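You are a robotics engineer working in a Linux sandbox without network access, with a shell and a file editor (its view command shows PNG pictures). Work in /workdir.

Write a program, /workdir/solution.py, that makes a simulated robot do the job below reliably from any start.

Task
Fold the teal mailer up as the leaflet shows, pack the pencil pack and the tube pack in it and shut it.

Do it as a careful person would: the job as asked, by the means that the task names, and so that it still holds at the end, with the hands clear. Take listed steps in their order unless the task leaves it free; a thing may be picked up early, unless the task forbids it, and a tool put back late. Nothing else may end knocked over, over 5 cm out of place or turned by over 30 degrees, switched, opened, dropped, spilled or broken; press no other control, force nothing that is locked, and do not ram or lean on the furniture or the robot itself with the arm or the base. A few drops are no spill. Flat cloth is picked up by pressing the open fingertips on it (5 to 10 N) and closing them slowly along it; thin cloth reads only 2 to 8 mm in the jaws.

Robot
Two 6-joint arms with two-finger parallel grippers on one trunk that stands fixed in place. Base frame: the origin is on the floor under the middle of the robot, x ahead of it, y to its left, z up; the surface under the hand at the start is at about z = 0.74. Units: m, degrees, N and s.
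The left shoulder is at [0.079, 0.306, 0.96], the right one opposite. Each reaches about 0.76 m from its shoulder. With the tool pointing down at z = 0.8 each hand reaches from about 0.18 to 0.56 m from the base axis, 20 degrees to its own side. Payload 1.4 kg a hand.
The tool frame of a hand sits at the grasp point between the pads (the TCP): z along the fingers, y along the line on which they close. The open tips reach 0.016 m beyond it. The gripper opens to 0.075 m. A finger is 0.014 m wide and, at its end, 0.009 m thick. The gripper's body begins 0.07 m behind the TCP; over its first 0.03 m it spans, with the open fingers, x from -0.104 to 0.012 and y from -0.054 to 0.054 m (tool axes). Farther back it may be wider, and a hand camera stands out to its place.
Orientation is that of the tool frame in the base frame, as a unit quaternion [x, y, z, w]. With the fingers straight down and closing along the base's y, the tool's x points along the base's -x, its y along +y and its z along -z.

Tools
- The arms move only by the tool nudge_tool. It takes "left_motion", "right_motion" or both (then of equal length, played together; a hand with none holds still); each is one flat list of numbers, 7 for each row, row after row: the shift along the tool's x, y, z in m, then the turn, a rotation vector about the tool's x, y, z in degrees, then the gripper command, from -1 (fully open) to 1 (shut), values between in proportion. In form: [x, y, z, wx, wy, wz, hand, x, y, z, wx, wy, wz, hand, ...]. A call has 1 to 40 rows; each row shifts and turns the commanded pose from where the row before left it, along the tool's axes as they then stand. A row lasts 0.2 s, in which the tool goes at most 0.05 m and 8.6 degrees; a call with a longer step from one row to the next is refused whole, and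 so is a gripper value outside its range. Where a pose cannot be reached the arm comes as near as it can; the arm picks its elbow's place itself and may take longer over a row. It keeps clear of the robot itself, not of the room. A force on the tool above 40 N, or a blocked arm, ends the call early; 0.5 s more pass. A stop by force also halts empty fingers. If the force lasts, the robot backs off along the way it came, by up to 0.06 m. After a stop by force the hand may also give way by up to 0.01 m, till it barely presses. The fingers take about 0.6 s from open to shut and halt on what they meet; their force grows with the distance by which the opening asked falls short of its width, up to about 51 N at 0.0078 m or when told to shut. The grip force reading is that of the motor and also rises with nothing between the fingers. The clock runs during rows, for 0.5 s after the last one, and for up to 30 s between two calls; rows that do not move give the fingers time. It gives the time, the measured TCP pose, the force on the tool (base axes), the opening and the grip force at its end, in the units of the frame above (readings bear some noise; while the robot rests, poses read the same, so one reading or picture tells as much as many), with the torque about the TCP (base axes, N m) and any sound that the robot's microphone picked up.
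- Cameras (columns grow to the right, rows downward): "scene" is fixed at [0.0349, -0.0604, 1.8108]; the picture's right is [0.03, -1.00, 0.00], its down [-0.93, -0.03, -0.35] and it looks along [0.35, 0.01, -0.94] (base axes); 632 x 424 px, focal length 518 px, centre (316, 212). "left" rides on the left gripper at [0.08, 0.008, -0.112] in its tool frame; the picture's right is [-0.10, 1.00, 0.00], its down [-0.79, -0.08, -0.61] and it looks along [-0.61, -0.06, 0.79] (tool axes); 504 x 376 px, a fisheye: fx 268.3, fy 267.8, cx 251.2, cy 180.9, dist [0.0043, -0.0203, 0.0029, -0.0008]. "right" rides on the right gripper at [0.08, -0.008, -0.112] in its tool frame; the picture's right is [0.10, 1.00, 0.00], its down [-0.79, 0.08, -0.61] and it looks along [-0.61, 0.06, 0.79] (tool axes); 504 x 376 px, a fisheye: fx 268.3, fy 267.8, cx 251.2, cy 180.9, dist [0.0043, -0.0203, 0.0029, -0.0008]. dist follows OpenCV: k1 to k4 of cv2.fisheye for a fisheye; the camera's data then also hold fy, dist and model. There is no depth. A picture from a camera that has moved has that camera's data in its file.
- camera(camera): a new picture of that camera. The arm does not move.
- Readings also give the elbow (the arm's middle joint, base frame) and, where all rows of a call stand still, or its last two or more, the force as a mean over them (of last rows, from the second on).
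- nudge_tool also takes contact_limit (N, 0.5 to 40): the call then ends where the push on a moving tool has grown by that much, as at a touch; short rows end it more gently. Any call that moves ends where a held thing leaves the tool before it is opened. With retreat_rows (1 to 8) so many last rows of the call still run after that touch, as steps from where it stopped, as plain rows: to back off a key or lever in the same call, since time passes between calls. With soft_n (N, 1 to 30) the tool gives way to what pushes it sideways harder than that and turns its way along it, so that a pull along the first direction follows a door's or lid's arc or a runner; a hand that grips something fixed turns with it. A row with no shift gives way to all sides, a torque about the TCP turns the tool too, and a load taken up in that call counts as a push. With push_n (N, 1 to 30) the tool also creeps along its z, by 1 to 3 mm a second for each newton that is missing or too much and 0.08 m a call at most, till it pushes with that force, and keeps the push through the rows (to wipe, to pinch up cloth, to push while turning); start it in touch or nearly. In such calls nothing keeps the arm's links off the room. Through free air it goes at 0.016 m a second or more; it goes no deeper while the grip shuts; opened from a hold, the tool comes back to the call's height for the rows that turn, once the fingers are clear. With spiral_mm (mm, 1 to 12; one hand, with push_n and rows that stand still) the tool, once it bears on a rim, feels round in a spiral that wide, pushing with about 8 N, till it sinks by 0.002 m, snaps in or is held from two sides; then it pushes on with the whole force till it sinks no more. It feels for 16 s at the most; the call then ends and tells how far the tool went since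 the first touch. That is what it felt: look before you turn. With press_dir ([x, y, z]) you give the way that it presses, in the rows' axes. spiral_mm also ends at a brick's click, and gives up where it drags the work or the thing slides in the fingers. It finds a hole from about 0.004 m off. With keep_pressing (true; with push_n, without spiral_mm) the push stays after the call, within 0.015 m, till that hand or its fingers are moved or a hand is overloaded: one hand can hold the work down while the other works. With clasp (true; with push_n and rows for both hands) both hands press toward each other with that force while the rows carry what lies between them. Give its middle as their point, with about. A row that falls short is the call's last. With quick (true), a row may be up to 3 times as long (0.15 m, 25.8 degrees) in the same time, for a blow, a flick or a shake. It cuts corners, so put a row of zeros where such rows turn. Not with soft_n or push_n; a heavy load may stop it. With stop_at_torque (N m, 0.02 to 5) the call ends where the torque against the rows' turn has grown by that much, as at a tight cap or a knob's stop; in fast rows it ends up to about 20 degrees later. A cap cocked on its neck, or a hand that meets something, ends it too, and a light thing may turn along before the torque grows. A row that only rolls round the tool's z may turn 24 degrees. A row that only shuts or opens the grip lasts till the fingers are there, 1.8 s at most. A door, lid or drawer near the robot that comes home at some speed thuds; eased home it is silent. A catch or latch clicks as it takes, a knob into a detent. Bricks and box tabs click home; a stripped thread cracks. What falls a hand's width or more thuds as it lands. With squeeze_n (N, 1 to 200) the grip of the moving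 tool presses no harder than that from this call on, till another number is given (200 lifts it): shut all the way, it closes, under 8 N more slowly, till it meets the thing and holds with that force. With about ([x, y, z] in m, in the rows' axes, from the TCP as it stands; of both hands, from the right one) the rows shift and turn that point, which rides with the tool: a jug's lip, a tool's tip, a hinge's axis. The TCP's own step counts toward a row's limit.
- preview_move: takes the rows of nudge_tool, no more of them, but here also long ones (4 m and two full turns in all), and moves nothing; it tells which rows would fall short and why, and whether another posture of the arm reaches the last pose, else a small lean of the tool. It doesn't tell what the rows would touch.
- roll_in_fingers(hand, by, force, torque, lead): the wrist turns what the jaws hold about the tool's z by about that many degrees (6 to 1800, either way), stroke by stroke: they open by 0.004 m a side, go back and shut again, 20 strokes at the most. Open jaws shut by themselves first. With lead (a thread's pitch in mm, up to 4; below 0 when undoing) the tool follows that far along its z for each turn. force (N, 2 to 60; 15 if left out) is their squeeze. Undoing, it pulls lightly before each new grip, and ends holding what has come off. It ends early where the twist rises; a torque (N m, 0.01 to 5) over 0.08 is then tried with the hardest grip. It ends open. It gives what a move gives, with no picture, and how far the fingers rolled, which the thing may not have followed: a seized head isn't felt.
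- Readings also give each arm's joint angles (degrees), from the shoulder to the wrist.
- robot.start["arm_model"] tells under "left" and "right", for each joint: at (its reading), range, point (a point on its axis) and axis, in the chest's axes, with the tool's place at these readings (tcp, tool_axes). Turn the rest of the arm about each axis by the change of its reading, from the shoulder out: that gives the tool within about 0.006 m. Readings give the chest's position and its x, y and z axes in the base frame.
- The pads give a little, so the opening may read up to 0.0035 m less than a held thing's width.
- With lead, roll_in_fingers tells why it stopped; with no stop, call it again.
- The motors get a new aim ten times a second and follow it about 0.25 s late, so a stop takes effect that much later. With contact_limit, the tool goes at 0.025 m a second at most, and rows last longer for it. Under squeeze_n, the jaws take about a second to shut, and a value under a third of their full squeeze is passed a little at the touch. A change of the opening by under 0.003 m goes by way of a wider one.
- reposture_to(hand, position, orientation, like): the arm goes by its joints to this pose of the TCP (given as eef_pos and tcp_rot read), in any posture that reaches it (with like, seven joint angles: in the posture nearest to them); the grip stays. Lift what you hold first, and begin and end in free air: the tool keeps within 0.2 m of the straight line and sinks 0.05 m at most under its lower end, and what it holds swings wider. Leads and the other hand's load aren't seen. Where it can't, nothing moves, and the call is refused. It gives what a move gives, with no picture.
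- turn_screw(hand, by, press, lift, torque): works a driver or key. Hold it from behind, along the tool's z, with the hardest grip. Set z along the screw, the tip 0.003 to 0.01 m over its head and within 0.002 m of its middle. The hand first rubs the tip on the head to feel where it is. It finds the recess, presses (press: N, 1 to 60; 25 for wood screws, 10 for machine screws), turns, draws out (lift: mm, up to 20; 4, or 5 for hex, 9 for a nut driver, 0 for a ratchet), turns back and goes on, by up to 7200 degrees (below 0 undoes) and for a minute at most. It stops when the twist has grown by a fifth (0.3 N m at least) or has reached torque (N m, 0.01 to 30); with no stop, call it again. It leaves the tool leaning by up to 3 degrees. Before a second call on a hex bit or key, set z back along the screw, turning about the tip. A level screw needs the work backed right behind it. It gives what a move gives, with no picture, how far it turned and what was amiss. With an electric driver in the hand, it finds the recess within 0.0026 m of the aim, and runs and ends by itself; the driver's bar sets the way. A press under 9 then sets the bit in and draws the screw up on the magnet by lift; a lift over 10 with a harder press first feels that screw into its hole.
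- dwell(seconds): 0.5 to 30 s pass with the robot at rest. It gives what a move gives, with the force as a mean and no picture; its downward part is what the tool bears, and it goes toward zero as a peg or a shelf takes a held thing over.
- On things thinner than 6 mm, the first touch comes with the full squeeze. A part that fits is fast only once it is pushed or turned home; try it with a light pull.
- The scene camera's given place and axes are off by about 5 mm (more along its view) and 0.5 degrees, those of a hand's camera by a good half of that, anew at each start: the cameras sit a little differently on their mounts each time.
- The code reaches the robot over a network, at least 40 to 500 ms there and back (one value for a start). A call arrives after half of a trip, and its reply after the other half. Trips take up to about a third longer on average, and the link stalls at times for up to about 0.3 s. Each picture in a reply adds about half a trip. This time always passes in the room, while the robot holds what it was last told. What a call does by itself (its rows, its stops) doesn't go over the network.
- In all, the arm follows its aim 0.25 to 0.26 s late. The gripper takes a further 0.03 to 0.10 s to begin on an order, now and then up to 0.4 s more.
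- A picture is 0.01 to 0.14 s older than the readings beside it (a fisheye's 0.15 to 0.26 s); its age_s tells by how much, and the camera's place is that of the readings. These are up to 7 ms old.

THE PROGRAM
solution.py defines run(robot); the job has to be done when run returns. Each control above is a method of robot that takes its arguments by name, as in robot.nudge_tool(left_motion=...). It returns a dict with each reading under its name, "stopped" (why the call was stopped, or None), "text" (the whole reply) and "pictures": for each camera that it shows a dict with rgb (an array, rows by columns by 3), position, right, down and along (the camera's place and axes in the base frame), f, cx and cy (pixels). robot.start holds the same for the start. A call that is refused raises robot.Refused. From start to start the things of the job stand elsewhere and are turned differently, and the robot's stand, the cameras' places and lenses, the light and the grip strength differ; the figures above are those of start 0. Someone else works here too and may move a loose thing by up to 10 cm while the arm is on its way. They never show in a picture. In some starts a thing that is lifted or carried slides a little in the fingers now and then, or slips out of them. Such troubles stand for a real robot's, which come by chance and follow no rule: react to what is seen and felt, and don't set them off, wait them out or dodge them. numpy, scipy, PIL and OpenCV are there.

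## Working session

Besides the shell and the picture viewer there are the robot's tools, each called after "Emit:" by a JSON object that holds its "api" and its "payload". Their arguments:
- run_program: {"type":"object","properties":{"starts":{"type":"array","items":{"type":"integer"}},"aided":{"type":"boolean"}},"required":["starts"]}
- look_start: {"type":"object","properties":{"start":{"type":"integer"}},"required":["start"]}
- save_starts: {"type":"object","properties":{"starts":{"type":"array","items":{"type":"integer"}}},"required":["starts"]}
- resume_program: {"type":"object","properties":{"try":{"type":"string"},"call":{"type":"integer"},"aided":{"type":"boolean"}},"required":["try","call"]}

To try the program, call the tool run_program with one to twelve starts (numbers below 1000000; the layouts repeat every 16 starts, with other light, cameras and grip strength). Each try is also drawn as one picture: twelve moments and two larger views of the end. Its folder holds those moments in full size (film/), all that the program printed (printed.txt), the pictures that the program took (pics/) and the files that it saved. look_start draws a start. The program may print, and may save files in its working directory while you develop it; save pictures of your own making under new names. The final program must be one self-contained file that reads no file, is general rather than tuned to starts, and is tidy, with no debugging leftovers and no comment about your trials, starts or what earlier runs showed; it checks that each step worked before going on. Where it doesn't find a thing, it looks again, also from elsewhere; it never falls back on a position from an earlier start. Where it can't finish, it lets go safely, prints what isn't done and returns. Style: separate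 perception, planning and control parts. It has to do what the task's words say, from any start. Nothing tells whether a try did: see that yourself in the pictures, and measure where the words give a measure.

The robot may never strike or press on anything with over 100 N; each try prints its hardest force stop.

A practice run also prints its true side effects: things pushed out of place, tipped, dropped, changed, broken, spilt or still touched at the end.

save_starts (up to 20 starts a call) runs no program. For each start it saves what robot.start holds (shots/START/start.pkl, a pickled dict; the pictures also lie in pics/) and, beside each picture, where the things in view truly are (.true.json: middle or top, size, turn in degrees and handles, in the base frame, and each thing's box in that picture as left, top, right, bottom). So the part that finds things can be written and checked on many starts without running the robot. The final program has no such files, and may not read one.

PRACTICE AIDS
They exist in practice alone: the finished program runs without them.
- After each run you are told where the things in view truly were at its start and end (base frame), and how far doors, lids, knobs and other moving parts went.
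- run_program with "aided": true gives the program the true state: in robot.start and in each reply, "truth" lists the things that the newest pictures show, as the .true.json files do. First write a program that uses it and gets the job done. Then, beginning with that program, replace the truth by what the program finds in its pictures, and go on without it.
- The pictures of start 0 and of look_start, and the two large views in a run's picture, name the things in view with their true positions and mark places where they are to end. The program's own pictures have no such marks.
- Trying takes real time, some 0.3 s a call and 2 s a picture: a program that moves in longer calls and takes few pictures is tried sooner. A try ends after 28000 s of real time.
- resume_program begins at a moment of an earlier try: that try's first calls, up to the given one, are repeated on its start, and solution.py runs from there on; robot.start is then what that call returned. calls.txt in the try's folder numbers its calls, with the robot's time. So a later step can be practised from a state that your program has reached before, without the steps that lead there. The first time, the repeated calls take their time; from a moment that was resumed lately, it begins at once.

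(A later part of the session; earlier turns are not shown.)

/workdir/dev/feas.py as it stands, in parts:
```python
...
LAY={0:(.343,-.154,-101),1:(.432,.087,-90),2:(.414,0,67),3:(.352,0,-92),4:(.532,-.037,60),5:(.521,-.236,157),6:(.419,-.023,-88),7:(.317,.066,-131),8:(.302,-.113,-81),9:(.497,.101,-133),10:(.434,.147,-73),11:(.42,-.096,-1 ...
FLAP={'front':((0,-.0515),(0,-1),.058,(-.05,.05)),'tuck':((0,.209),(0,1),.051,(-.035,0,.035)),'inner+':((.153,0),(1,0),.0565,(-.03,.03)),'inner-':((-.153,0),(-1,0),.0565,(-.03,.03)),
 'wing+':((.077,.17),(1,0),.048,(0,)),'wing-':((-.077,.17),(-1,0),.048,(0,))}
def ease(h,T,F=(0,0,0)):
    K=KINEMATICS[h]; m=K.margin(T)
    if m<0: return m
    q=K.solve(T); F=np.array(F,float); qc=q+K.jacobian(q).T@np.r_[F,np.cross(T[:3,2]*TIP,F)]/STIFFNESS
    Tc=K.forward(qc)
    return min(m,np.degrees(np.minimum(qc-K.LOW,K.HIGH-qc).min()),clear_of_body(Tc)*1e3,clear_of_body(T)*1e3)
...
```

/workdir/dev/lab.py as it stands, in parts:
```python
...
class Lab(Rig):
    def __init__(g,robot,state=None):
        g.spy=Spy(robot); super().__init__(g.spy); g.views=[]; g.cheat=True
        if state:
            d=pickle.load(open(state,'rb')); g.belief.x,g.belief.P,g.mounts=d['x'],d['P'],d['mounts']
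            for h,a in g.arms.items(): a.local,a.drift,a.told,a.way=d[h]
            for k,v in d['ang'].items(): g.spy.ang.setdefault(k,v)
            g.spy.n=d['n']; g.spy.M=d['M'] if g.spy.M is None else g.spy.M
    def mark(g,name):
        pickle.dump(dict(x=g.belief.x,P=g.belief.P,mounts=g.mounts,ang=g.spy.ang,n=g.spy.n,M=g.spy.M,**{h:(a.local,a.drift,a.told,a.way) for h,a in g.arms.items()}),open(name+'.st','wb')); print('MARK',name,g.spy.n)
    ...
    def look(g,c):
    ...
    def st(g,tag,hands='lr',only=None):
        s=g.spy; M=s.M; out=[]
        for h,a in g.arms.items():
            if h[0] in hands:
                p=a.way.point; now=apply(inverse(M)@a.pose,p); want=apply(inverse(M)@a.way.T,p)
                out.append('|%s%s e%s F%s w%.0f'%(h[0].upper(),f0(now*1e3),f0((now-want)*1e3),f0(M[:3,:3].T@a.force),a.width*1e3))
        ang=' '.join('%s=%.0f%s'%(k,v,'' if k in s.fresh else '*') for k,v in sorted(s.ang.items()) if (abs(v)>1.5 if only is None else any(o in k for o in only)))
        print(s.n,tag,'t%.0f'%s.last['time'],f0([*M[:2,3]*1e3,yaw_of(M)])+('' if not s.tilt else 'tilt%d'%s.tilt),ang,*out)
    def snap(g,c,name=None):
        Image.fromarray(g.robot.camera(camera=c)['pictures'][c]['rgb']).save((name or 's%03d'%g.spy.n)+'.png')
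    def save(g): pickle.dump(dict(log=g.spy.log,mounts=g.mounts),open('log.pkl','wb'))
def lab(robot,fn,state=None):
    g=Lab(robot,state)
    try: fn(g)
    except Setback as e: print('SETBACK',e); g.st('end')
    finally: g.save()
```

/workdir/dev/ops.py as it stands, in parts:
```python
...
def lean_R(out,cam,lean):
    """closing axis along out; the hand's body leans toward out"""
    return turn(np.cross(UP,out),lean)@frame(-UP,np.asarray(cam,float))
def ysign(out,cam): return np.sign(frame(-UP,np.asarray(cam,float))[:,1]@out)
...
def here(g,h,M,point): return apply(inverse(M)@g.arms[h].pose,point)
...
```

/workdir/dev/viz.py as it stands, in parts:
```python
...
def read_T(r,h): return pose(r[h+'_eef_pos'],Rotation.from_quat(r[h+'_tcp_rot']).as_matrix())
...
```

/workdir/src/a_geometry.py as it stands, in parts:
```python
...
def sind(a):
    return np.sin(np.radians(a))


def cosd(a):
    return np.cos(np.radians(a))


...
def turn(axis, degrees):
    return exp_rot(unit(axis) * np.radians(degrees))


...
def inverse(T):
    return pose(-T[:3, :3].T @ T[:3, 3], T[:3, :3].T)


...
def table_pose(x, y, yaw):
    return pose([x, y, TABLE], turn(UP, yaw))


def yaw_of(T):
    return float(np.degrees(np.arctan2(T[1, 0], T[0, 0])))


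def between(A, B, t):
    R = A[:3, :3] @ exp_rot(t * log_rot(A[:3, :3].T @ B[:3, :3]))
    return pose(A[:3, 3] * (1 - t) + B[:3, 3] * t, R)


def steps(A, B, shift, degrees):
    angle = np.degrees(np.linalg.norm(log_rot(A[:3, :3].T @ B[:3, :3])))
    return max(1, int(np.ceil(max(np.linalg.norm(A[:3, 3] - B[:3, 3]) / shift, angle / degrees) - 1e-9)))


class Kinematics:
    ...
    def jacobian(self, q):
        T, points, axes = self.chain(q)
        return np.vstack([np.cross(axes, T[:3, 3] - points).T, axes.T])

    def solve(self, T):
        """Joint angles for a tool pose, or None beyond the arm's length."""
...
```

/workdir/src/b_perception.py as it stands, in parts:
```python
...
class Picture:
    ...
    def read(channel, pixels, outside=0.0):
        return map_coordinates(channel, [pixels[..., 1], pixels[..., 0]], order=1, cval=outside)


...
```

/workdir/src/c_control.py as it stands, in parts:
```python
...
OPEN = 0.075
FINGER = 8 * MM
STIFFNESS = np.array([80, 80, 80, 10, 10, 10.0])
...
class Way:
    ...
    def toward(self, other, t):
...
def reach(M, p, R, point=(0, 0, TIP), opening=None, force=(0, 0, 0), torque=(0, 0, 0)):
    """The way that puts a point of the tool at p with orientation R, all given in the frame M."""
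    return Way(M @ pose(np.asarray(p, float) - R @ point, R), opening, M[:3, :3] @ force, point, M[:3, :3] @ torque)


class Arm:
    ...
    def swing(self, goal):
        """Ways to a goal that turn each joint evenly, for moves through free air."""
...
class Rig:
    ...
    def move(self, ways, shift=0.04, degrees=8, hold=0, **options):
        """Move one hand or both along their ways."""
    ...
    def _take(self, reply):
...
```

```bash
cd /workdir; cat > dev/ops2.py <<'E'
from feas import *
class Section:
    """x outward from a crease, w up; the hand closes across the crease"""
    def __init__(s,name,h,sign,along,beta=0):
        H,o,s.L,_=FLAP[name]; s.name,s.h,s.beta=name,h,beta; s.out=np.r_[o,0.]; ax=np.cross(s.out,UP); s.cam=ax*sign; s.H=np.r_[H,0]+ax*along; s.sg=ysign(s.out,s.cam)
    def pt(s,off): return np.array([0,s.sg*off,TIP])
    def way(s,M,x,w,lean,off=0,op=None,F=(0,0),beta=0):
        return reach(M,s.H+s.out*x+UP*w,lean_R(s.out,s.cam,lean)@turn(EY,beta),s.pt(off),op,s.out*F[0]+UP*F[1])
    def now(s,g,M,off):
        d=here(g,s.h,M,s.pt(off))-s.H; return d@s.out,d[2]
    def lean(s,g,M):
        y=(inverse(M)@g.arms[s.h].pose)[:3,1]*s.sg; return -np.degrees(np.arctan2(y[2],y@s.out))
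    def held(s,M,t,r,up=0,N=0,op=0.):
        return s.way(M,r*cosd(t),CARD/2+up+r*sind(t),90-t,0,op,(0,-N),s.beta)
def best_pinch(M,name,hands=HANDS,N=18):
    res=[]
    for h in hands:
        for sg in (1,-1):
            for a in FLAP[name][3]:
                s=Section(name,h,sg,a); res.append((min([ease(h,s.way(M,.02,0,l).T,-UP*N) for l in (3,-20,-40)]+[ease(h,s.way(M,.02,.07,0).T)]),s))
    m,s=max(res,key=lambda r:r[0]); print('pinch',name,s.h,s.cam,s.H,'margin %.0f'%m); return s
def best_clamp(name,path,hands=HANDS,betas=(0,)):
    res=[]
    for h in hands:
        for sg in (1,-1):
            for a in FLAP[name][3]:
                for b in betas:
                    s=Section(name,h,sg,a,b); res.append((min(ease(h,s.held(M,t,s.L-.02).T) for M,t in path),s))
    m,s=max(res,key=lambda r:r[0]); print('clamp',name,s.h,s.cam,s.H,s.beta,'margin %.0f'%m); return s
def pinch2(g,s,amax=42,N=18,S=6,a0=-3.5,steps_=1):
    h=s.h; arm=g.arms[h]; M=g.M; d=OPEN; x=s.L+.006-d-FINGER; off=lambda dd:-(dd/2+FINGER)
    g.move({h:arm.swing(s.way(M,x,.07,-a0,off(d),d))+[s.way(M,x,.022,-a0,off(d))]}); g.look(h); M=g.M
    g.move({h:s.way(M,x,.010,-a0,off(d))},shift=.004); x-=(s.now(g,M,off(d))[0]-x)*.7
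    g.move({h:s.way(M,x,.003,-a0,off(d),F=(0,-1))},shift=.002); g.st('touch',h[0])
    x,w=s.now(g,M,off(d)); g.move({h:[s.way(M,x,.001,-a0,off(d),F=(0,-N))]}); g.st('press lean %.1f'%s.lean(g,M),h[0])
    x,w=s.now(g,M,off(d)); g.move({h:s.way(M,x,w,-a0,off(d-.005),s.L-.002,(0,-N))},squeeze_n=S,hold=4); g.st('squeeze lean %.1f'%s.lean(g,M),h[0])
    for a in np.linspace(a0,amax,steps_+1)[1:]:
        x,w=s.now(g,M,off(arm.width)); g.move({h:s.way(M,x,w,-a,off(arm.width),s.L-.006,(0,-N))},degrees=4); g.st('lift lean %.1f'%s.lean(g,M),h[0])
    o=off(arm.width); x,w=s.now(g,M,o)
    g.move({h:s.way(M,x,w,-amax,o,d,(0,-N*.5))},hold=2,squeeze_n=200)
    g.move({h:[s.way(M,x,.003,-amax,o),s.way(M,x,.025,5-amax,o),s.way(M,x,.08,0,o)]},shift=.02); g.st('open',h[0])
def clamp(g,s,t0,depth=.02,lean=55,gap=.036):
    h=s.h; arm=g.arms[h]; M=g.M; r=s.L-depth; low=gap/2+FINGER
    ex,ew=s.L*cosd(t0)+.0015*sind(t0),s.L*sind(t0)
    w=max(.004,ew-depth*cosd(lean)-FINGER*sind(lean)-.002); x=ex-depth*sind(lean)+FINGER*cosd(lean)+.002
    W=lambda x,w: s.way(M,x,w,lean,low,gap,beta=s.beta)
    g.move({h:arm.swing(W(x+.04,.07))+[W(x+.035,w+.008)]}); g.look(h); M=g.M
    g.move({h:[W(x+.025,w),W(x,w)]},shift=.008); g.st('under',h[0])
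    t=max(t0,90-lean)+5
    mid=s.way(M,x,w+.002,lean,.005+FINGER,.010,beta=s.beta)
    g.move({h:[W(x,w).toward(mid,k/3) for k in (1,2,3)]+[s.held(M,t,r,op=.005),s.held(M,t+5,r)]},degrees=3,hold=2); g.st('clamped',h[0])
    s.M,s.t,s.r=M,t+5,r
def bend(g,s,t,M1=None,up=0,N=1,hold=0,degrees=7):
    M1=s.M if M1 is None else M1; n=max(steps(s.M,M1,.03,8),int(abs(t-s.t)/8)+1)
    g.move({s.h:[s.held(between(s.M,M1,k),s.t+(t-s.t)*k,s.r,up,N) for k in np.arange(1,n+1)/n]},degrees=degrees,hold=hold); s.M,s.t=M1,t
    g.st('bend %d lean %.0f'%(t,s.lean(g,s.M)),s.h[0])
def unclamp(g,s,gap=.03):
    g.move({s.h:s.held(s.M,s.t,s.r,op=gap)},hold=2); g.st('opened',s.h[0]); g.move({s.h:s.held(s.M,s.t,s.r+.05,op=gap)},shift=.02); g.st('off',s.h[0])
E
python3 - <<'E'
import re
p='/workdir/dev/lab.py'; s=open(p).read()
s=s.replace("    def mark(g,name):","""    def _take(g,reply):
        if not reply['stopped']:
            for h,a in g.arms.items(): g.flex.append((h,a.told,read_T(reply,h),np.r_[reply[h+'_force'],reply[h+'_ft_torque']],a.drift.copy(),a.way.force.copy()))
        super()._take(reply)
    def mark(g,name):""").replace("g.views=[];","g.views=[]; g.flex=[];").replace("dict(log=g.spy.log,","dict(log=g.spy.log,flex=g.flex,")
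open(p,'w').write(s)
E
cat > tmp/t.py <<'E'
import sys; sys.path.insert(0,'/workdir/dev')
from ops2 import *
M=table_pose(*LAY[6])
for name in ('inner+','inner-'):
    best_pinch(M,name)
    for M1 in (table_pose(.37,-.1,0),table_pose(.37,-.05,0),table_pose(.37,.1,180),table_pose(.37,.05,180)):
        best_clamp(name,[(M,35),(M,90)]+[(between(M,M1,k/6),90) for k in range(7)]+[(M1,45)],betas=(-20,0,20))
for y in (-.2,-.1,0,.1):
  for x in (.33,.39):
    M1=table_pose(x,y,0); print(x,y); best_pinch(M1,'front'); best_clamp('front',[(M1,t) for t in (35,60,90,120,155)],betas=(-20,0,20))
E
python3 tmp/t.py
```

```text
pinch inner+ right [ 0. -1.  0.] [ 0.153 -0.03   0.   ] margin 23
clamp inner+ left [ 0. -1.  0.] [0.153 0.03  0.   ] -20 margin -90
clamp inner+ left [ 0. -1.  0.] [0.153 0.03  0.   ] -20 margin -90
clamp inner+ right [ 0. -1.  0.] [ 0.153 -0.03   0.   ] 20 margin -39
clamp inner+ right [ 0. -1.  0.] [ 0.153 -0.03   0.   ] 20 margin -38
pinch inner- left [-0. -1.  0.] [-0.153 -0.03   0.   ] margin 11
clamp inner- left [-0. -1.  0.] [-0.153 -0.03   0.   ] 20 margin -39
clamp inner- left [-0. -1.  0.] [-0.153 -0.03   0.   ] 20 margin -38
clamp inner- left [ 0.  1. -0.] [-0.153 -0.03   0.   ] -20 margin -90
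clamp inner- left [ 0.  1. -0.] [-0.153 -0.03   0.   ] -20 margin -90
0.33 -0.2
pinch front right [-1.  0.  0.] [ 0.05   -0.0515  0.    ] margin 37
clamp front right [-1.  0.  0.] [ 0.05   -0.0515  0.    ] -20 margin 21
0.39 -0.2
pinch front right [-1.  0.  0.] [-0.05   -0.0515  0.    ] margin 42
clamp front right [-1.  0.  0.] [-0.05   -0.0515  0.    ] -20 margin 21
0.33 -0.1
pinch front right [-1.  0.  0.] [ 0.05   -0.0515  0.    ] margin 18
clamp front right [-1.  0.  0.] [ 0.05   -0.0515  0.    ] -20 margin -13
0.39 -0.1
pinch front right [-1.  0.  0.] [-0.05   -0.0515  0.    ] margin 23
clamp front right [-1.  0.  0.] [-0.05   -0.0515  0.    ] -20 margin -8
0.33 0
pinch front left [-1.  0.  0.] [ 0.05   -0.0515  0.    ] margin 7
clamp front right [ 1. -0. -0.] [-0.05   -0.0515  0.    ] 20 margin -36
0.39 0
pinch front left [-1.  0.  0.] [-0.05   -0.0515  0.    ] margin 20
clamp front right [ 1. -0. -0.] [-0.05   -0.0515  0.    ] 20 margin -29
0.33 0.1
pinch front left [-1.  0.  0.] [ 0.05   -0.0515  0.    ] margin 29
clamp front left [ 1. -0. -0.] [ 0.05   -0.0515  0.    ] 20 margin -18
0.39 0.1
pinch front left [-1.  0.  0.] [-0.05   -0.0515  0.    ] margin 34
clamp front left [ 1. -0. -0.] [-0.05   -0.0515  0.    ] 20 margin -14
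```

```bash
cd /workdir; cat > tmp/t.py <<'E'
import sys; sys.path.insert(0,'/workdir/dev')
from ops2 import *
M=table_pose(*LAY[11])
best_pinch(M,'front')
for M1 in (M,table_pose(.42,-.1,-135),table_pose(.40,-.15,-150),table_pose(.38,-.2,-165),table_pose(.38,-.25,-180),table_pose(.40,-.05,-135),table_pose(.38,-.0,-135)):
    print(M1[:2,3],yaw_of(M1)); best_clamp('front',[(M,35),(M,90)]+[(between(M,M1,k/6),90) for k in range(7)]+[(M1,t) for t in (35,120,155)],betas=(-20,0,20))
E
python3 tmp/t.py
```

```text
pinch front right [ 1. -0. -0.] [ 0.05   -0.0515  0.    ] margin 14
[ 0.42  -0.096] -114.99999999987962
clamp front right [-1.  0.  0.] [ 0.05   -0.0515  0.    ] 20 margin -25
[ 0.42 -0.1 ] -134.99999999987574
clamp front right [ 1. -0. -0.] [-0.05   -0.0515  0.    ] -20 margin 4
[ 0.4  -0.15] -149.99999999987594
clamp front right [ 1. -0. -0.] [-0.05   -0.0515  0.    ] -20 margin 22
[ 0.38 -0.2 ] -164.99999999987702
clamp front right [ 1. -0. -0.] [-0.05   -0.0515  0.    ] -20 margin 21
[ 0.38 -0.25] -179.99999999987728
clamp front right [ 1. -0. -0.] [-0.05   -0.0515  0.    ] -20 margin 20
[ 0.4  -0.05] -134.99999999987574
clamp front right [ 1. -0. -0.] [-0.05   -0.0515  0.    ] -20 margin 22
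[ 0.38 -0.  ] -134.99999999987574
clamp front right [ 1. -0. -0.] [-0.05   -0.0515  0.    ] -20 margin 20
```

```bash
cd /workdir; cat > solution.py <<'E'
import sys; sys.path.insert(0,'/workdir/dev')
from ops2 import *
def job(g):
    g.look('scene'); M=g.M
    s=best_pinch(M,'front',('right',)); pinch2(g,s,amax=38); g.mark('pinched')
    M=g.M; M1=table_pose(.40,-.05,-135); t0=g.spy.ang['front']
    if t0<12: return
    s=best_clamp('front',[(M,35),(M,90)]+[(between(M,M1,k/6),90) for k in range(7)]+[(M1,t) for t in (35,120,155)],('right',),betas=(-20,0,20))
    clamp(g,s,t0); g.snap('right'); g.mark('clamped')
    bend(g,s,90); bend(g,s,90,M1,up=.002,N=0); bend(g,s,48)
    def test(): 
        g.move({s.h:s.held(s.M,s.t,s.r,op=.03)},hold=3); g.st('   free',s.h[0]); g.move({s.h:s.held(s.M,s.t,s.r)},hold=3)
    test()
    bend(g,s,90,hold=25); bend(g,s,48); test()
    bend(g,s,125); bend(g,s,66); test()
    bend(g,s,155); g.snap('scene'); bend(g,s,85); test()
    bend(g,s,60); bend(g,s,80); test()
    bend(g,s,35); bend(g,s,60); test()
    bend(g,s,100); bend(g,s,65); test()
    bend(g,s,155); bend(g,s,85); unclamp(g,s); g.look('scene')
def run(robot): lab(robot,job)
E
```

```text
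(no output)
```

Emit:
{"api": "run_program", "payload": {"starts": [11], "aided": true}}

```text
start 11: the program ran to its end; ended at 21 s after 10 calls; force stops 0; side effects: none; picture: runs/035_start11/film.png
truly, at the start (base frame, m): teal mailer middle [0.42, -0.096, 0.741], turned -115.0 degrees; pencil pack middle [0.562, 0.269, 0.748], turned -137.0 degrees; teal mailer inside top [0.424, -0.098, 0.743], turned -115.0 degrees; tube pack middle [0.618, -0.369, 0.748], turned 166.0 degrees; teal mailer right inner wall middle [0.343, -0.26, 0.741], turned to -0.0 degrees (shut 90.0, open 0.0); teal mailer right wall top middle [0.356, -0.232, 0.741], turned to -0.0 degrees (shut 90.0, open 0.0); teal mailer right outer wall middle [0.37, -0.202, 0.741], turned to -0.0 degrees (shut 90.0, open 0.0); teal mailer right back ear middle [0.446, -0.227, 0.741], turned to 0.0 degrees (shut 90.0, open 0.0); teal mailer right front ear middle [0.303, -0.159, 0.741], turned to -0.0 degrees (shut 90.0, open 0.0); teal mailer right lid wing middle [0.523, -0.253, 0.741], turned to 0.0 degrees (shut 90.0, open 0.0)
truly, at the end (base frame, m): teal mailer middle [0.421, -0.095, 0.741], turned -115.0 degrees; pencil pack middle [0.562, 0.269, 0.748], turned -137.0 degrees; teal mailer inside top [0.425, -0.097, 0.743], turned -115.0 degrees; tube pack middle [0.618, -0.369, 0.748], turned 166.0 degrees; teal mailer right front ear middle [0.303, -0.159, 0.742], turned to 0.1 degrees (shut 90.0, open 0.0); teal mailer front wall middle [0.348, -0.061, 0.742], turned to 0.2 degrees (shut 90.0, open 0.0); teal mailer right outer wall middle [0.371, -0.202, 0.742], turned to 0.3 degrees (shut 90.0, open 0.0); teal mailer right wall top middle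 [0.357, -0.231, 0.742], turned to -0.0 degrees (shut 90.0, open 0.0); teal mailer right inner wall middle [0.343, -0.259, 0.742], turned to -0.0 degrees (shut 90.0, open 0.0); teal mailer right back ear middle [0.446, -0.226, 0.742], turned to 0.0 degrees (shut 90.0, open 0.0); teal mailer left front ear middle [0.396, 0.035, 0.742], turned to 0.0 degrees (shut 90.0, open 0.0); teal mailer back wall middle [0.494, -0.13, 0.741], turned to -0.0 degrees (shut 90.0, open 0.0); teal mailer left outer wall middle [0.471, 0.011, 0.742], turned to 0.0 degrees (shut 90.0, open 0.0); teal mailer left wall top middle [0.485, 0.04, 0.742], turned to -0.0 degrees (shut 90.0, open 0.0); teal mailer left back ear middle [0.538, -0.032, 0.742], turned to 0.0 degrees (shut 90.0, open 0.0); teal mailer right lid wing middle [0.523, -0.253, 0.742], turned to 0.0 degrees (shut 90.0, open 0.0)
truly, parts that move: teal mailer right inner wall turns from 90 (shut) to 0 (open) degrees: -0 at the start, -0 to -0 on the way, -0 at the end; teal mailer right wall top turns from 90 (shut) to 0 (open) degrees: -0 at the start, -0 to -0 on the way, -0 at the end; teal mailer right outer wall turns from 90 (shut) to 0 (open) degrees: -0 at the start, -0 to 0.4 on the way, 0.3 at the end; teal mailer right back ear turns from 90 (shut) to 0 (open) degrees: 0 at the start, 0 to 0 on the way, 0 at the end; teal mailer right front ear turns from 90 (shut) to 0 (open) degrees: -0 at the start, -0 to 0.1 on the way, 0.1 at the end; teal mailer right lid wing turns from 90 (shut) to 0 (open) degrees: 0 at the start, 0 to 0 on the way, 0 at the end; teal mailer front wall turns from 90 (shut) to 0 (open) degrees: 0 at the start, 0 to 0.3 on the way, 0.2 at the end; teal mailer left front ear turns from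 90 (shut) to 0 (open) degrees: -0 at the start, -0 to -0 on the way, 0 at the end
   look scene 374 0.97 local [0 0 0] [0. 0. 0.]
pinch front right [ 1. -0. -0.] [ 0.05   -0.0515  0.    ] margin 14
   look right 132 0.83 local [1 0 -0] [-0.2 -0.   0.2]
5 touch t10 [420 -96 -115]  |R[54 -34 3] e[4 -3 -0] F[1 -1 4] w75
6 press lean 2.6 t12 [420 -96 -115]  |R[53 -38 1] e[3 -3 -0] F[1 -0 22] w75
7 squeeze lean 4.0 t14 [419 -96 -115]  |R[52 -37 1] e[3 0 1] F[1 1 21] w65
8 lift lean -36.1 t17 [419 -95 -115]  |R[54 -30 -5] e[4 8 -6] F[1 -1 17] w51
10 open t21 [421 -95 -115]  |R[52 -38 81] e[1 -0 1] F[-2 1 0] w75
MARK pinched 10
```

```bash
cd /workdir; cat > dev/flex.py <<'E'
import sys,pickle; sys.path.insert(0,'/workdir/dev')
from viz import *
from c_control import *
for d in sys.argv[1:]:
  last={}
  for h,told,read,W,drift,F in pickle.load(open(d+'/log.pkl','rb'))['flex']:
    if h in last and np.allclose(last[h],told): continue
    last[h]=told; K=KINEMATICS[h]; q=K.solve(read); qc=K.solve(told)
    tau=-K.jacobian(q).T@W
    print(h[0],'defl',np.degrees(qc-q).round(1),'from W',np.degrees(tau/STIFFNESS).round(1),'diff',np.degrees(qc-q-tau/STIFFNESS).round(1),'drift',drift.round(0))
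E
python3 dev/flex.py runs/035_start11; ls runs/035_start11 runs/035_start11/film
```

```text
l defl [-0. -0.  0. -0. -0. -0.] from W [-0.4  0.  -0.  -0.6  1.4 -0.5] diff [ 0.4 -0.   0.1  0.5 -1.4  0.5] drift [0. 0. 0. 0. 0. 0.]
r defl [-0.   0.9  0.3 -0.4  0.5  0. ] from W [ 0.2  0.2  0.1 -0.6 -0.6  0.2] diff [-0.2  0.7  0.2  0.2  1.1 -0.1] drift [ 1.  1.  1. -1.  1.  1.]
r defl [-0.3  0.8  0.2 -0.5 -0.5  0.6] from W [-0.   0.3  0.4  1.4 -0.2  0.4] diff [-0.3  0.6 -0.2 -1.9 -0.3  0.1] drift [-1.  1.  1. -1. -1.  1.]
r defl [-0.3  1.5  0.2 -1.  -0.6  0.1] from W [-0.1  0.8  0.3 -1.5 -0.7  0.2] diff [-0.3  0.7 -0.1  0.5  0.1 -0.1] drift [-1.  1.  1. -1. -1. -0.]
r defl [ 0.3  5.4  2.4 -2.9 -6.2  1. ] from W [ 0.1  4.7  2.1 -4.3 -7.   0.1] diff [0.2 0.7 0.3 1.4 0.8 0.9] drift [ 1.  1.  1. -1. -1.  1.]
r defl [ 0.1  5.1  2.4 -2.6 -7.3  0.8] from W [ 0.3  4.6  2.2 -3.3 -7.7  0.3] diff [-0.2  0.4  0.2  0.7  0.4  0.5] drift [ 1.  1.  1. -1. -1.  1.]
r defl [ -0.    4.7   0.7 -10.7   0.9  -2.9] from W [ -0.1   3.7   0.8 -13.6   2.5  -2.8] diff [ 0.1  1.1 -0.1  2.9 -1.6 -0.1] drift [-1.  1. -1.  1. -1. -1.]
r defl [-0.7  3.9 -0.5 -8.   2.5 -2. ] from W [ -0.8   2.3   0.1 -11.8   4.3  -2.4] diff [ 0.1  1.6 -0.6  3.8 -1.8  0.4] drift [-1.  1. -1.  1.  1. -1.]
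r defl [ 0.2 -0.7  0.3 -0.5  0.3  0.5] from W [ 0.1  0.3  0.6  2.8 -0.1  0.4] diff [ 0.1 -0.9 -0.2 -3.4  0.4  0.2] drift [ 1. -1.  1. -1.  1.  1.]
runs/035_start11:
calls.txt
film
film.png
log.pkl
pics
pinched.st
printed.txt
solution.py
v001.png
v003.png

runs/035_start11/film:
00_0s.png
01_0s.png
02_0s.png
03_0s.png
04_6s.png
05_6s.png
06_12s.png
07_12s.png
08_17s.png
09_17s.png
10_21s.png
11_21s.png
```

View /workdir/runs/035_start11/film.png

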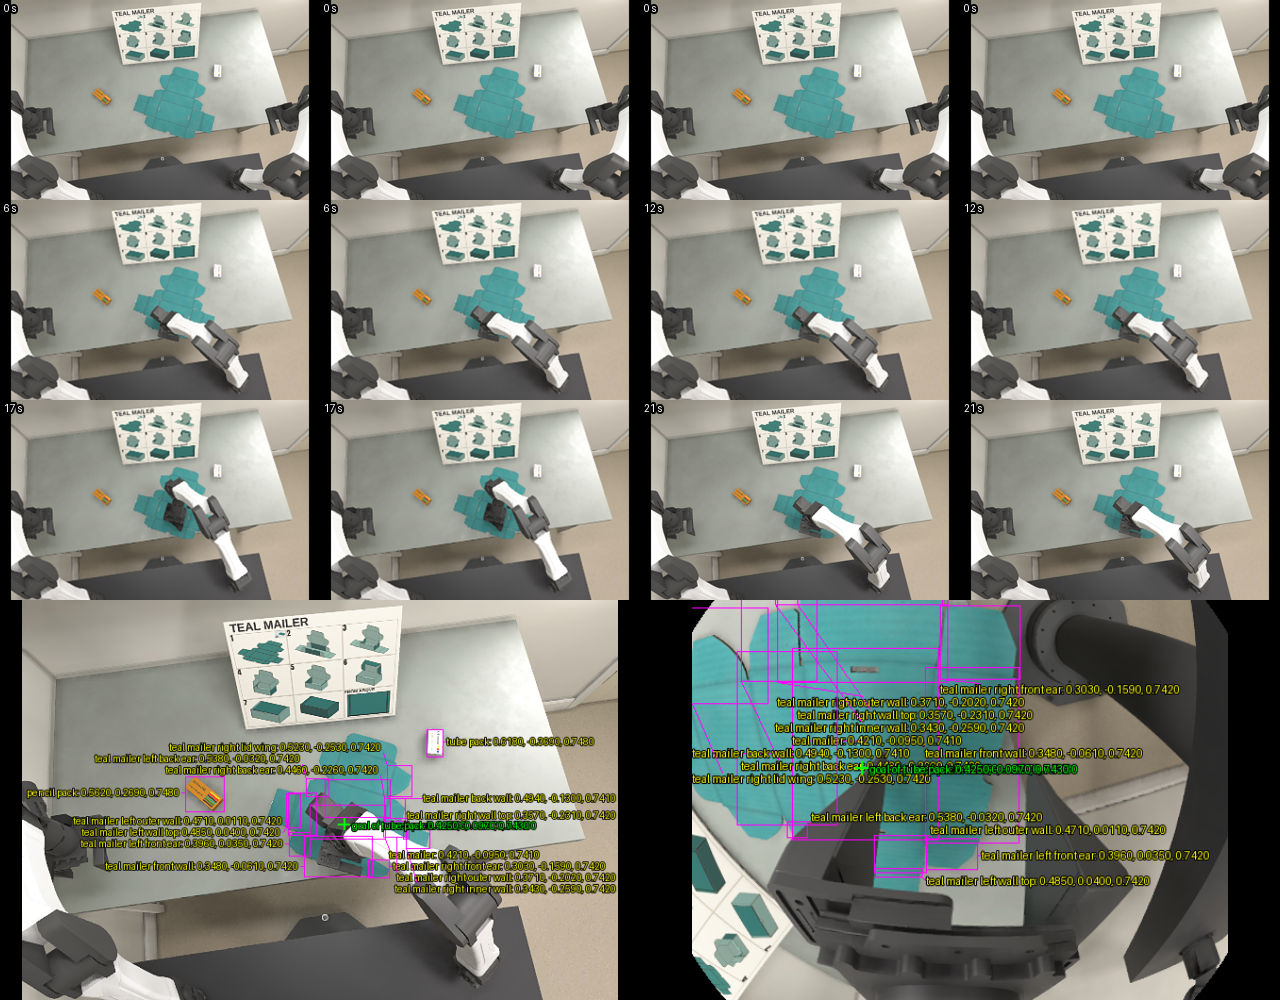

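```bash
cd /workdir; cat > solution.py <<'E'
import sys; sys.path.insert(0,'/workdir/dev')
from ops2 import *
def trial(g,s,N,S,a0,a1=8,gap=.006,deg=4):
    h=s.h; arm=g.arms[h]; M=g.M; d=OPEN; x=s.L+gap-d-FINGER; off=lambda dd:-(dd/2+FINGER); A=lambda: sum(g.spy.ang.get(k,0) for k in (s.name,'top'+s.name[-1],'outer'+s.name[-1]))
    G=lambda: g.spy.last[h+'_gripper_force']
    g.move({h:[s.way(M,x,.015,-a0,off(d),d),s.way(M,x,.008,-a0,off(d))]},shift=.008,squeeze_n=200); x-=(s.now(g,M,off(d))[0]-x)*.7
    g.move({h:[s.way(M,x,.003,-a0,off(d),F=(0,-2)),s.way(M,x,.001,-a0,off(d),F=(0,-N))]},shift=.003)
    x,w=s.now(g,M,off(d)); out='N%d S%d a0 %.0f | x%.0f lean%.1f F%.0f'%(N,S,a0,x*1e3,s.lean(g,M),arm.force[2])
    g.move({h:s.way(M,x,w,-a0,off(d-.005),s.L-.002,(0,-N))},squeeze_n=S,hold=4); out+=' | w%.1f g%.0f lean%.1f A%.1f'%(arm.width*1e3,G(),s.lean(g,M),A())
    x,w=s.now(g,M,off(arm.width)); g.move({h:s.way(M,x,w,-a1,off(arm.width),s.L-.006,(0,-N))},degrees=deg); out+=' | w%.1f g%.0f lean%.1f A%.1f'%(arm.width*1e3,G(),s.lean(g,M),A())
    g.move({h:arm.way},hold=7); out+=' | w%.1f lean%.1f A%.1f'%(arm.width*1e3,s.lean(g,M),A())
    o=off(arm.width); x,w=s.now(g,M,o)
    g.move({h:s.way(M,x,w,-a1,o,d,(0,-N*.5))},hold=2,squeeze_n=200)
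    g.move({h:[s.way(M,x,.003,-a1,o),s.way(M,x,.015,0,o)]},shift=.02); print(out,'| rest %.1f'%A())
def job(g):
    g.look('scene'); M=g.M
    s=best_pinch(M,'inner+',('right',),28); h=s.h
    g.move({h:g.arms[h].swing(s.way(M,.015,.07,3,0,OPEN))+[s.way(M,.015,.022,3)]}); g.look(h)
    for N,S,a0 in ((28,9,-3.5),(28,14,-3.5),(28,20,-3.5),(18,9,-3.5),(18,14,-3.5),(18,6,-3.5),(28,9,-7),(28,14,-7),(28,14,-1.5),(28,14,-10),(12,9,-5),(28,9,-3.5)):
        trial(g,s,N,S,a0)
def run(robot): lab(robot,job)
E
```

```text
(no output)
```

Emit:
{"api": "run_program", "payload": {"starts": [6], "aided": true}}

```text
start 6: the program ran to its end; ended at 146 s after 87 calls; force stops 0; side effects: none; picture: runs/036_start6/film.png
truly, at the start (base frame, m): teal mailer middle [0.419, -0.023, 0.742], turned -88.0 degrees; pencil pack middle [0.596, 0.212, 0.748], turned -102.0 degrees; teal mailer inside top [0.423, -0.023, 0.743], turned -88.0 degrees; tube pack middle [0.58, -0.294, 0.748], turned -120.0 degrees; teal mailer left inner wall middle [0.414, 0.158, 0.742], turned to 0.0 degrees (shut 90.0, open 0.0); teal mailer right inner wall middle [0.424, -0.204, 0.742], turned to 0.0 degrees (shut 90.0, open 0.0); teal mailer left wall top middle [0.415, 0.127, 0.742], turned to 0.0 degrees (shut 90.0, open 0.0); teal mailer right wall top middle [0.423, -0.173, 0.742], turned to 0.0 degrees (shut 90.0, open 0.0)
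truly, at the end (base frame, m): teal mailer middle [0.416, -0.042, 0.742], turned -88.0 degrees; pencil pack middle [0.596, 0.212, 0.748], turned -102.0 degrees; teal mailer inside top [0.42, -0.042, 0.743], turned -88.0 degrees; tube pack middle [0.58, -0.294, 0.748], turned -120.0 degrees; teal mailer right inner wall middle [0.422, -0.223, 0.743], turned to 0.7 degrees (shut 90.0, open 0.0); teal mailer right wall top middle [0.421, -0.192, 0.742], turned to 1.3 degrees (shut 90.0, open 0.0); teal mailer right outer wall middle [0.42, -0.159, 0.742], turned to -0.0 degrees (shut 90.0, open 0.0); teal mailer right front ear middle [0.341, -0.152, 0.742], turned to 0.1 degrees (shut 90.0, open 0.0); teal mailer right back ear middle [0.499, -0.147, 0.742], turned to 0.1 degrees (shut 90.0, open 0.0); teal mailer front wall middle [0.336, -0.045, 0.742], turned to 0.2 degrees (shut 90.0, open 0.0); teal mailer right lid wing middle [0.579, -0.135, 0.742], turned to 0.1 degrees (shut 90.0, open 0.0); teal mailer back wall middle [0.497, -0.039, 0.742], turned to -0.0 degrees (shut 90.0, open 0.0); teal mailer lid middle [0.575, -0.037, 0.742], turned to 0.0 degrees (shut 90.0, open 0.0); teal mailer left front ear middle [0.333, 0.063, 0.742], turned to 0.0 degrees (shut 90.0, open 0.0); teal mailer left outer wall middle [0.412, 0.075, 0.742], turned to -0.0 degrees (shut 90.0, open 0.0); teal mailer left back ear middle [0.491, 0.068, 0.742], turned to 0.1 degrees (shut 90.0, open 0.0)
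truly, parts that move: teal mailer left inner wall turns from 90 (shut) to 0 (open) degrees: 0 at the start, 0 to 0 on the way, 0 at the end; teal mailer right inner wall turns from 90 (shut) to 0 (open) degrees: 0 at the start, -0.2 to 7.6 on the way, 0.7 at the end; teal mailer left wall top turns from 90 (shut) to 0 (open) degrees: 0 at the start, 0 to 0 on the way, 0 at the end; teal mailer right wall top turns from 90 (shut) to 0 (open) degrees: 0 at the start, -0.7 to 5.8 on the way, 1.3 at the end; teal mailer right outer wall turns from 90 (shut) to 0 (open) degrees: -0 at the start, -0.3 to -0 on the way, -0 at the end; teal mailer right front ear turns from 90 (shut) to 0 (open) degrees: -0 at the start, -0 to 0.1 on the way, 0.1 at the end; teal mailer right back ear turns from 90 (shut) to 0 (open) degrees: -0 at the start, -0 to 0.1 on the way, 0.1 at the end; teal mailer front wall turns from 90 (shut) to 0 (open) degrees: 0 at the start, 0 to 0.2 on the way, 0.2 at the end
   look scene 373 0.97 local [0 0 0] [0. 0. 0.]
pinch inner+ right [ 0. -1.  0.] [ 0.153 -0.03   0.   ] margin 23
   look right 176 0.91 local [-2 0 -0] [ 0.1 -0.4 -0.2]
N28 S9 a0 -4 | x-17 lean0.3 F34 | w67.4 g8 lean0.4 A0.9 | w67.3 g6 lean-6.3 A9.0 | w67.3 lean-6.3 A9.0 | rest 1.8
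N28 S14 a0 -4 | x-16 lean0.3 F34 | w67.7 g11 lean0.4 A1.5 | w66.9 g15 lean-7.0 A10.3 | w66.9 lean-7.0 A10.5 | rest 1.7
N28 S20 a0 -4 | x-15 lean0.1 F32 | w61.6 g15 lean0.7 A1.6 | w60.5 g20 lean-7.1 A10.1 | w60.4 lean-7.1 A10.2 | rest 1.7
N18 S9 a0 -4 | x-18 lean1.0 F24 | w63.2 g7 lean1.0 A1.6 | w61.9 g6 lean-8.0 A11.3 | w61.9 lean-8.0 A11.3 | rest 1.7
N18 S14 a0 -4 | x-18 lean0.8 F24 | w61.8 g9 lean1.1 A1.8 | w60.1 g12 lean-7.4 A10.7 | w60.1 lean-7.4 A10.7 | rest 1.6
N18 S6 a0 -4 | x-18 lean1.2 F26 | w67.1 g4 lean0.9 A1.5 | w63.2 g13 lean-8.0 A11.1 | w51.1 lean-8.7 A1.9 | rest 2.0
N28 S9 a0 -7 | x-16 lean2.0 F35 | w54.7 g1 lean1.4 A0.9 | w54.6 g7 lean-6.8 A8.3 | w54.6 lean-6.8 A8.3 | rest 0.6
N28 S14 a0 -7 | x-17 lean2.0 F36 | w55.7 g2 lean1.2 A1.0 | w55.4 g14 lean-6.4 A8.5 | w55.4 lean-6.4 A8.6 | rest 1.1
N28 S14 a0 -2 | x-17 lean0.2 F33 | w73.0 g9 lean0.2 A1.3 | w67.9 g12 lean-6.7 A8.3 | w67.9 lean-6.8 A8.3 | rest 2.0
N28 S14 a0 -10 | x-17 lean5.2 F38 | w53.8 g0 lean2.7 A2.0 | w54.4 g0 lean-7.9 A0.2 | w50.2 lean-7.6 A0.2 | rest 0.8
N12 S9 a0 -5 | x-19 lean3.6 F21 | w55.9 g1 lean1.6 A0.2 | w53.3 g0 lean-8.9 A0.0 | w50.1 lean-8.5 A0.0 | rest 0.2
N28 S9 a0 -4 | x-18 lean0.4 F34 | w72.1 g6 lean0.4 A0.8 | w69.6 g20 lean-7.1 A8.6 | w69.6 lean-7.2 A8.7 | rest 2.0
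```

```bash
cd /workdir
python3 - <<'E'
p='/workdir/dev/ops2.py'; s=open(p).read()
s=s.replace("def pinch2(g,s,amax=42,N=18,S=6,a0=-3.5,steps_=1):","def pinch2(g,s,amax=42,N=26,S=12,a0=-2.5,steps_=1):")
s=s.replace("s.L-.002,(0,-N))},squeeze_n=S","s.L-.005,(0,-N))},squeeze_n=S")
s=s.replace("[s.way(M,x,.001,-a0,off(d),F=(0,-N))]","[s.way(M,x,.002,-a0,off(d),F=(0,-N))]")
s=s.replace("def best_pinch(M,name,hands=HANDS,N=18)","def best_pinch(M,name,hands=HANDS,N=26)")
open(p,'w').write(s)
p='/workdir/dev/lab.py'; s=open(p).read()
s=s.replace("""F%s w%.0f'%(""","""F%s w%.0f g%.0f'%(""").replace("a.width*1e3))","a.width*1e3,s.last[h+'_gripper_force']))")
open(p,'w').write(s)
E
cat > solution.py <<'E'
import sys; sys.path.insert(0,'/workdir/dev')
from ops2 import *
def job(g):
    g.look('scene'); M=g.M
    s=best_pinch(M,'front',('right',)); pinch2(g,s,amax=38,steps_=2); g.mark('pinched')
    M=g.M; M1=table_pose(.40,-.05,-135); t0=g.spy.ang['front']
    if t0<12: return
    s=best_clamp('front',[(M,35),(M,90)]+[(between(M,M1,k/6),90) for k in range(7)]+[(M1,t) for t in (35,120,155)],('right',),betas=(-20,0,20))
    clamp(g,s,t0); g.snap('right'); g.mark('clamped')
    bend(g,s,90); bend(g,s,90,M1,up=.002,N=0); bend(g,s,48)
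    def test(): 
        g.move({s.h:s.held(s.M,s.t,s.r,op=.03)},hold=3); g.st('   free',s.h[0]); g.move({s.h:s.held(s.M,s.t,s.r)},hold=3)
    test()
    bend(g,s,90,hold=25); bend(g,s,48); test()
    bend(g,s,125); bend(g,s,66); test()
    bend(g,s,155); g.snap('scene'); bend(g,s,85); test()
    bend(g,s,60); bend(g,s,80); test()
    bend(g,s,35); bend(g,s,60); test()
    bend(g,s,100); bend(g,s,65); test()
    bend(g,s,155); bend(g,s,85); unclamp(g,s); g.look('scene')
def run(robot): lab(robot,job)
E
```

```text
(no output)
```

Emit:
{"api": "run_program", "payload": {"starts": [11], "aided": true}}

```text
start 11: the program ran to its end; ended at 26 s after 12 calls; force stops 0; side effects: none; picture: runs/037_start11/film.png
truly, at the start (base frame, m): teal mailer middle [0.42, -0.096, 0.741], turned -115.0 degrees; pencil pack middle [0.562, 0.269, 0.748], turned -137.0 degrees; teal mailer inside top [0.424, -0.098, 0.743], turned -115.0 degrees; tube pack middle [0.618, -0.369, 0.748], turned 166.0 degrees; teal mailer right inner wall middle [0.343, -0.26, 0.741], turned to -0.0 degrees (shut 90.0, open 0.0); teal mailer right wall top middle [0.356, -0.232, 0.741], turned to -0.0 degrees (shut 90.0, open 0.0); teal mailer right outer wall middle [0.37, -0.202, 0.741], turned to -0.0 degrees (shut 90.0, open 0.0); teal mailer right back ear middle [0.446, -0.227, 0.741], turned to 0.0 degrees (shut 90.0, open 0.0); teal mailer right front ear middle [0.303, -0.159, 0.741], turned to -0.0 degrees (shut 90.0, open 0.0); teal mailer right lid wing middle [0.523, -0.253, 0.741], turned to 0.0 degrees (shut 90.0, open 0.0)
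truly, at the end (base frame, m): teal mailer middle [0.42, -0.096, 0.742], turned -115.0 degrees; pencil pack middle [0.562, 0.269, 0.748], turned -137.0 degrees; teal mailer inside top [0.424, -0.098, 0.743], turned -115.0 degrees; tube pack middle [0.618, -0.369, 0.748], turned 166.0 degrees; teal mailer front wall middle [0.349, -0.062, 0.752], turned to 20.7 degrees (shut 90.0, open 0.0); teal mailer left front ear middle [0.396, 0.034, 0.751], turned to 0.0 degrees (shut 90.0, open 0.0); teal mailer left outer wall middle [0.47, 0.01, 0.742], turned to 0.0 degrees (shut 90.0, open 0.0); teal mailer right front ear middle [0.304, -0.16, 0.751], turned to 0.1 degrees (shut 90.0, open 0.0); teal mailer left wall top middle [0.484, 0.039, 0.742], turned to -0.0 degrees (shut 90.0, open 0.0); teal mailer left inner wall middle [0.498, 0.068, 0.742], turned to -0.0 degrees (shut 90.0, open 0.0); teal mailer right outer wall middle [0.37, -0.202, 0.742], turned to 0.1 degrees (shut 90.0, open 0.0); teal mailer back wall middle [0.493, -0.131, 0.742], turned to 0.0 degrees (shut 90.0, open 0.0); teal mailer left back ear middle [0.538, -0.033, 0.742], turned to -0.0 degrees (shut 90.0, open 0.0); teal mailer right wall top middle [0.356, -0.231, 0.742], turned to -0.0 degrees (shut 90.0, open 0.0); teal mailer right back ear middle [0.446, -0.227, 0.742], turned to 0.0 degrees (shut 90.0, open 0.0); teal mailer right inner wall middle [0.343, -0.26, 0.742], turned to -0.0 degrees (shut 90.0, open 0.0)
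truly, parts that move: teal mailer right inner wall turns from 90 (shut) to 0 (open) degrees: -0 at the start, -0 to -0 on the way, -0 at the end; teal mailer right wall top turns from 90 (shut) to 0 (open) degrees: -0 at the start, -0 to -0 on the way, -0 at the end; teal mailer right outer wall turns from 90 (shut) to 0 (open) degrees: -0 at the start, -0 to 0.1 on the way, 0.1 at the end; teal mailer right back ear turns from 90 (shut) to 0 (open) degrees: 0 at the start, 0 to 0 on the way, 0 at the end; teal mailer right front ear turns from 90 (shut) to 0 (open) degrees: -0 at the start, -0 to 0.1 on the way, 0.1 at the end; teal mailer right lid wing turns from 90 (shut) to 0 (open) degrees: 0 at the start, 0 to 0 on the way, 0 at the end; teal mailer front wall turns from 90 (shut) to 0 (open) degrees: 0 at the start, 0 to 50 on the way, 20.7 at the end; teal mailer left front ear turns from 90 (shut) to 0 (open) degrees: -0 at the start, -0 to -0 on the way, 0 at the end
   look scene 374 0.97 local [0 0 0] [0. 0. 0.]
pinch front right [ 1. -0. -0.] [ 0.05   -0.0515  0.    ] margin 14
   look right 133 0.83 local [1 0 -0] [-0.2 -0.1  0.2]
5 touch t10 [420 -96 -115]  |R[53 -33 3] e[3 -2 0] F[0 0 4] w75 g0
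6 press lean 1.4 t12 [420 -96 -115]  |R[55 -38 -2] e[5 -5 -4] F[1 0 29] w75 g0
7 squeeze lean 2.8 t14 [420 -96 -115]  |R[55 -38 -2] e[5 0 -0] F[2 1 30] w68 g9
8 lift lean -15.9 t17 [420 -96 -115] front=22 |R[54 -33 -1] e[4 6 1] F[-1 -1 27] w66 g14
9 lift lean -37.4 t18 [420 -96 -115] front=50 |R[55 -31 -4] e[5 3 -2] F[3 -2 28] w61 g8
11 open t23 [420 -96 -115] front=21 |R[50 -34 80] e[0 -1 0] F[-0 1 -1] w75 g0
MARK pinched 11
clamp front right [ 1. -0. -0.] [-0.05   -0.0515  0.    ] -20 margin 22
SETBACK the right hand fell short: row 10 (row 10: the arm would meet the robot's body; short by 0.013 m and 0.0 degrees)
12 end t26 [420 -96 -115] front=21 |L[-495 -299 198] e[-0 0 -0] F[1 -1 0] w75 g0 |R[-48 -119 43] e[0 0 0] F[-0 0 1] w36 g0
```

```bash
cd /workdir; python3 - <<'E'
p='/workdir/dev/ops2.py'; s=open(p).read()
s=s.replace("res.append((min(ease(h,s.held(M,t,s.L-.02).T) for M,t in path),s))","res.append((min([ease(h,s.held(M,t,s.L-.02).T) for M,t in path]+[ease(h,s.way(path[0][0],s.L+.02,w,55,.026,beta=b).T) for w in (0,.07)]),s))")
open(p,'w').write(s)
p='/workdir/dev/feas.py'; s=open(p).read()
s=s.replace("(0,-1),.058,(-.05,.05))","(0,-1),.058,(-.06,-.03,.03,.06))")
open(p,'w').write(s)
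E
cat > tmp/t.py <<'E'
import sys; sys.path.insert(0,'/workdir/dev')
from ops2 import *
M=table_pose(*LAY[11])
for M1 in (table_pose(.40,-.15,-150),table_pose(.38,-.2,-165),table_pose(.40,-.05,-135),table_pose(.42,-.15,-150),table_pose(.40,-.2,-160)):
    print(M1[:2,3],yaw_of(M1)); best_clamp('front',[(M,35),(M,90)]+[(between(M,M1,k/6),90) for k in range(7)]+[(M1,t) for t in (35,120,155)],betas=(-30,-15,0,15,30))
E
python3 tmp/t.py; cat runs/037_start11/calls.txt | tail -4
```

```text
[ 0.4  -0.15] -149.99999999987594
clamp front right [ 1. -0. -0.] [-0.06   -0.0515  0.    ] -15 margin 21
[ 0.38 -0.2 ] -164.99999999987702
clamp front right [ 1. -0. -0.] [-0.06   -0.0515  0.    ] -15 margin 19
[ 0.4  -0.05] -134.99999999987574
clamp front right [ 1. -0. -0.] [-0.03   -0.0515  0.    ] -15 margin 8
[ 0.42 -0.15] -149.99999999987594
clamp front right [ 1. -0. -0.] [-0.06   -0.0515  0.    ] -15 margin 18
[ 0.4 -0.2] -159.99999999987665
clamp front right [ 1. -0. -0.] [-0.06   -0.0515  0.    ] -15 margin 21
9 18.5 s nudge_tool
10 20.2 s nudge_tool
11 22.9 s nudge_tool
12 25.8 s nudge_tool
```

```bash
cd /workdir; cat > solution.py <<'E'
import sys; sys.path.insert(0,'/workdir/dev')
from ops2 import *
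def job(g):
    M=g.M; M1=table_pose(.40,-.15,-150); t0=g.spy.ang['front']
    s=best_clamp('front',[(M,35),(M,90)]+[(between(M,M1,k/6),90) for k in range(7)]+[(M1,t) for t in (35,120,155)],('right',),betas=(-15,0,15))
    clamp(g,s,t0); g.snap('right'); g.mark('clamped')
    bend(g,s,90); bend(g,s,90,M1,up=.002,N=0); bend(g,s,48)
    def test(): 
        g.move({s.h:s.held(s.M,s.t,s.r,op=.03)},hold=3); g.st('   free',s.h[0]); g.move({s.h:s.held(s.M,s.t,s.r)},hold=3)
    test()
    bend(g,s,90,hold=25); bend(g,s,48); test()
    bend(g,s,125); bend(g,s,66); test()
    bend(g,s,155); g.snap('scene'); bend(g,s,85); test()
    bend(g,s,60); bend(g,s,80); test()
    bend(g,s,35); bend(g,s,60); test()
    bend(g,s,100); bend(g,s,65); test()
    bend(g,s,155); bend(g,s,85); unclamp(g,s); g.look('scene')
def run(robot): lab(robot,job,'/workdir/runs/037_start11/pinched.st')
E
```

```text
(no output)
```

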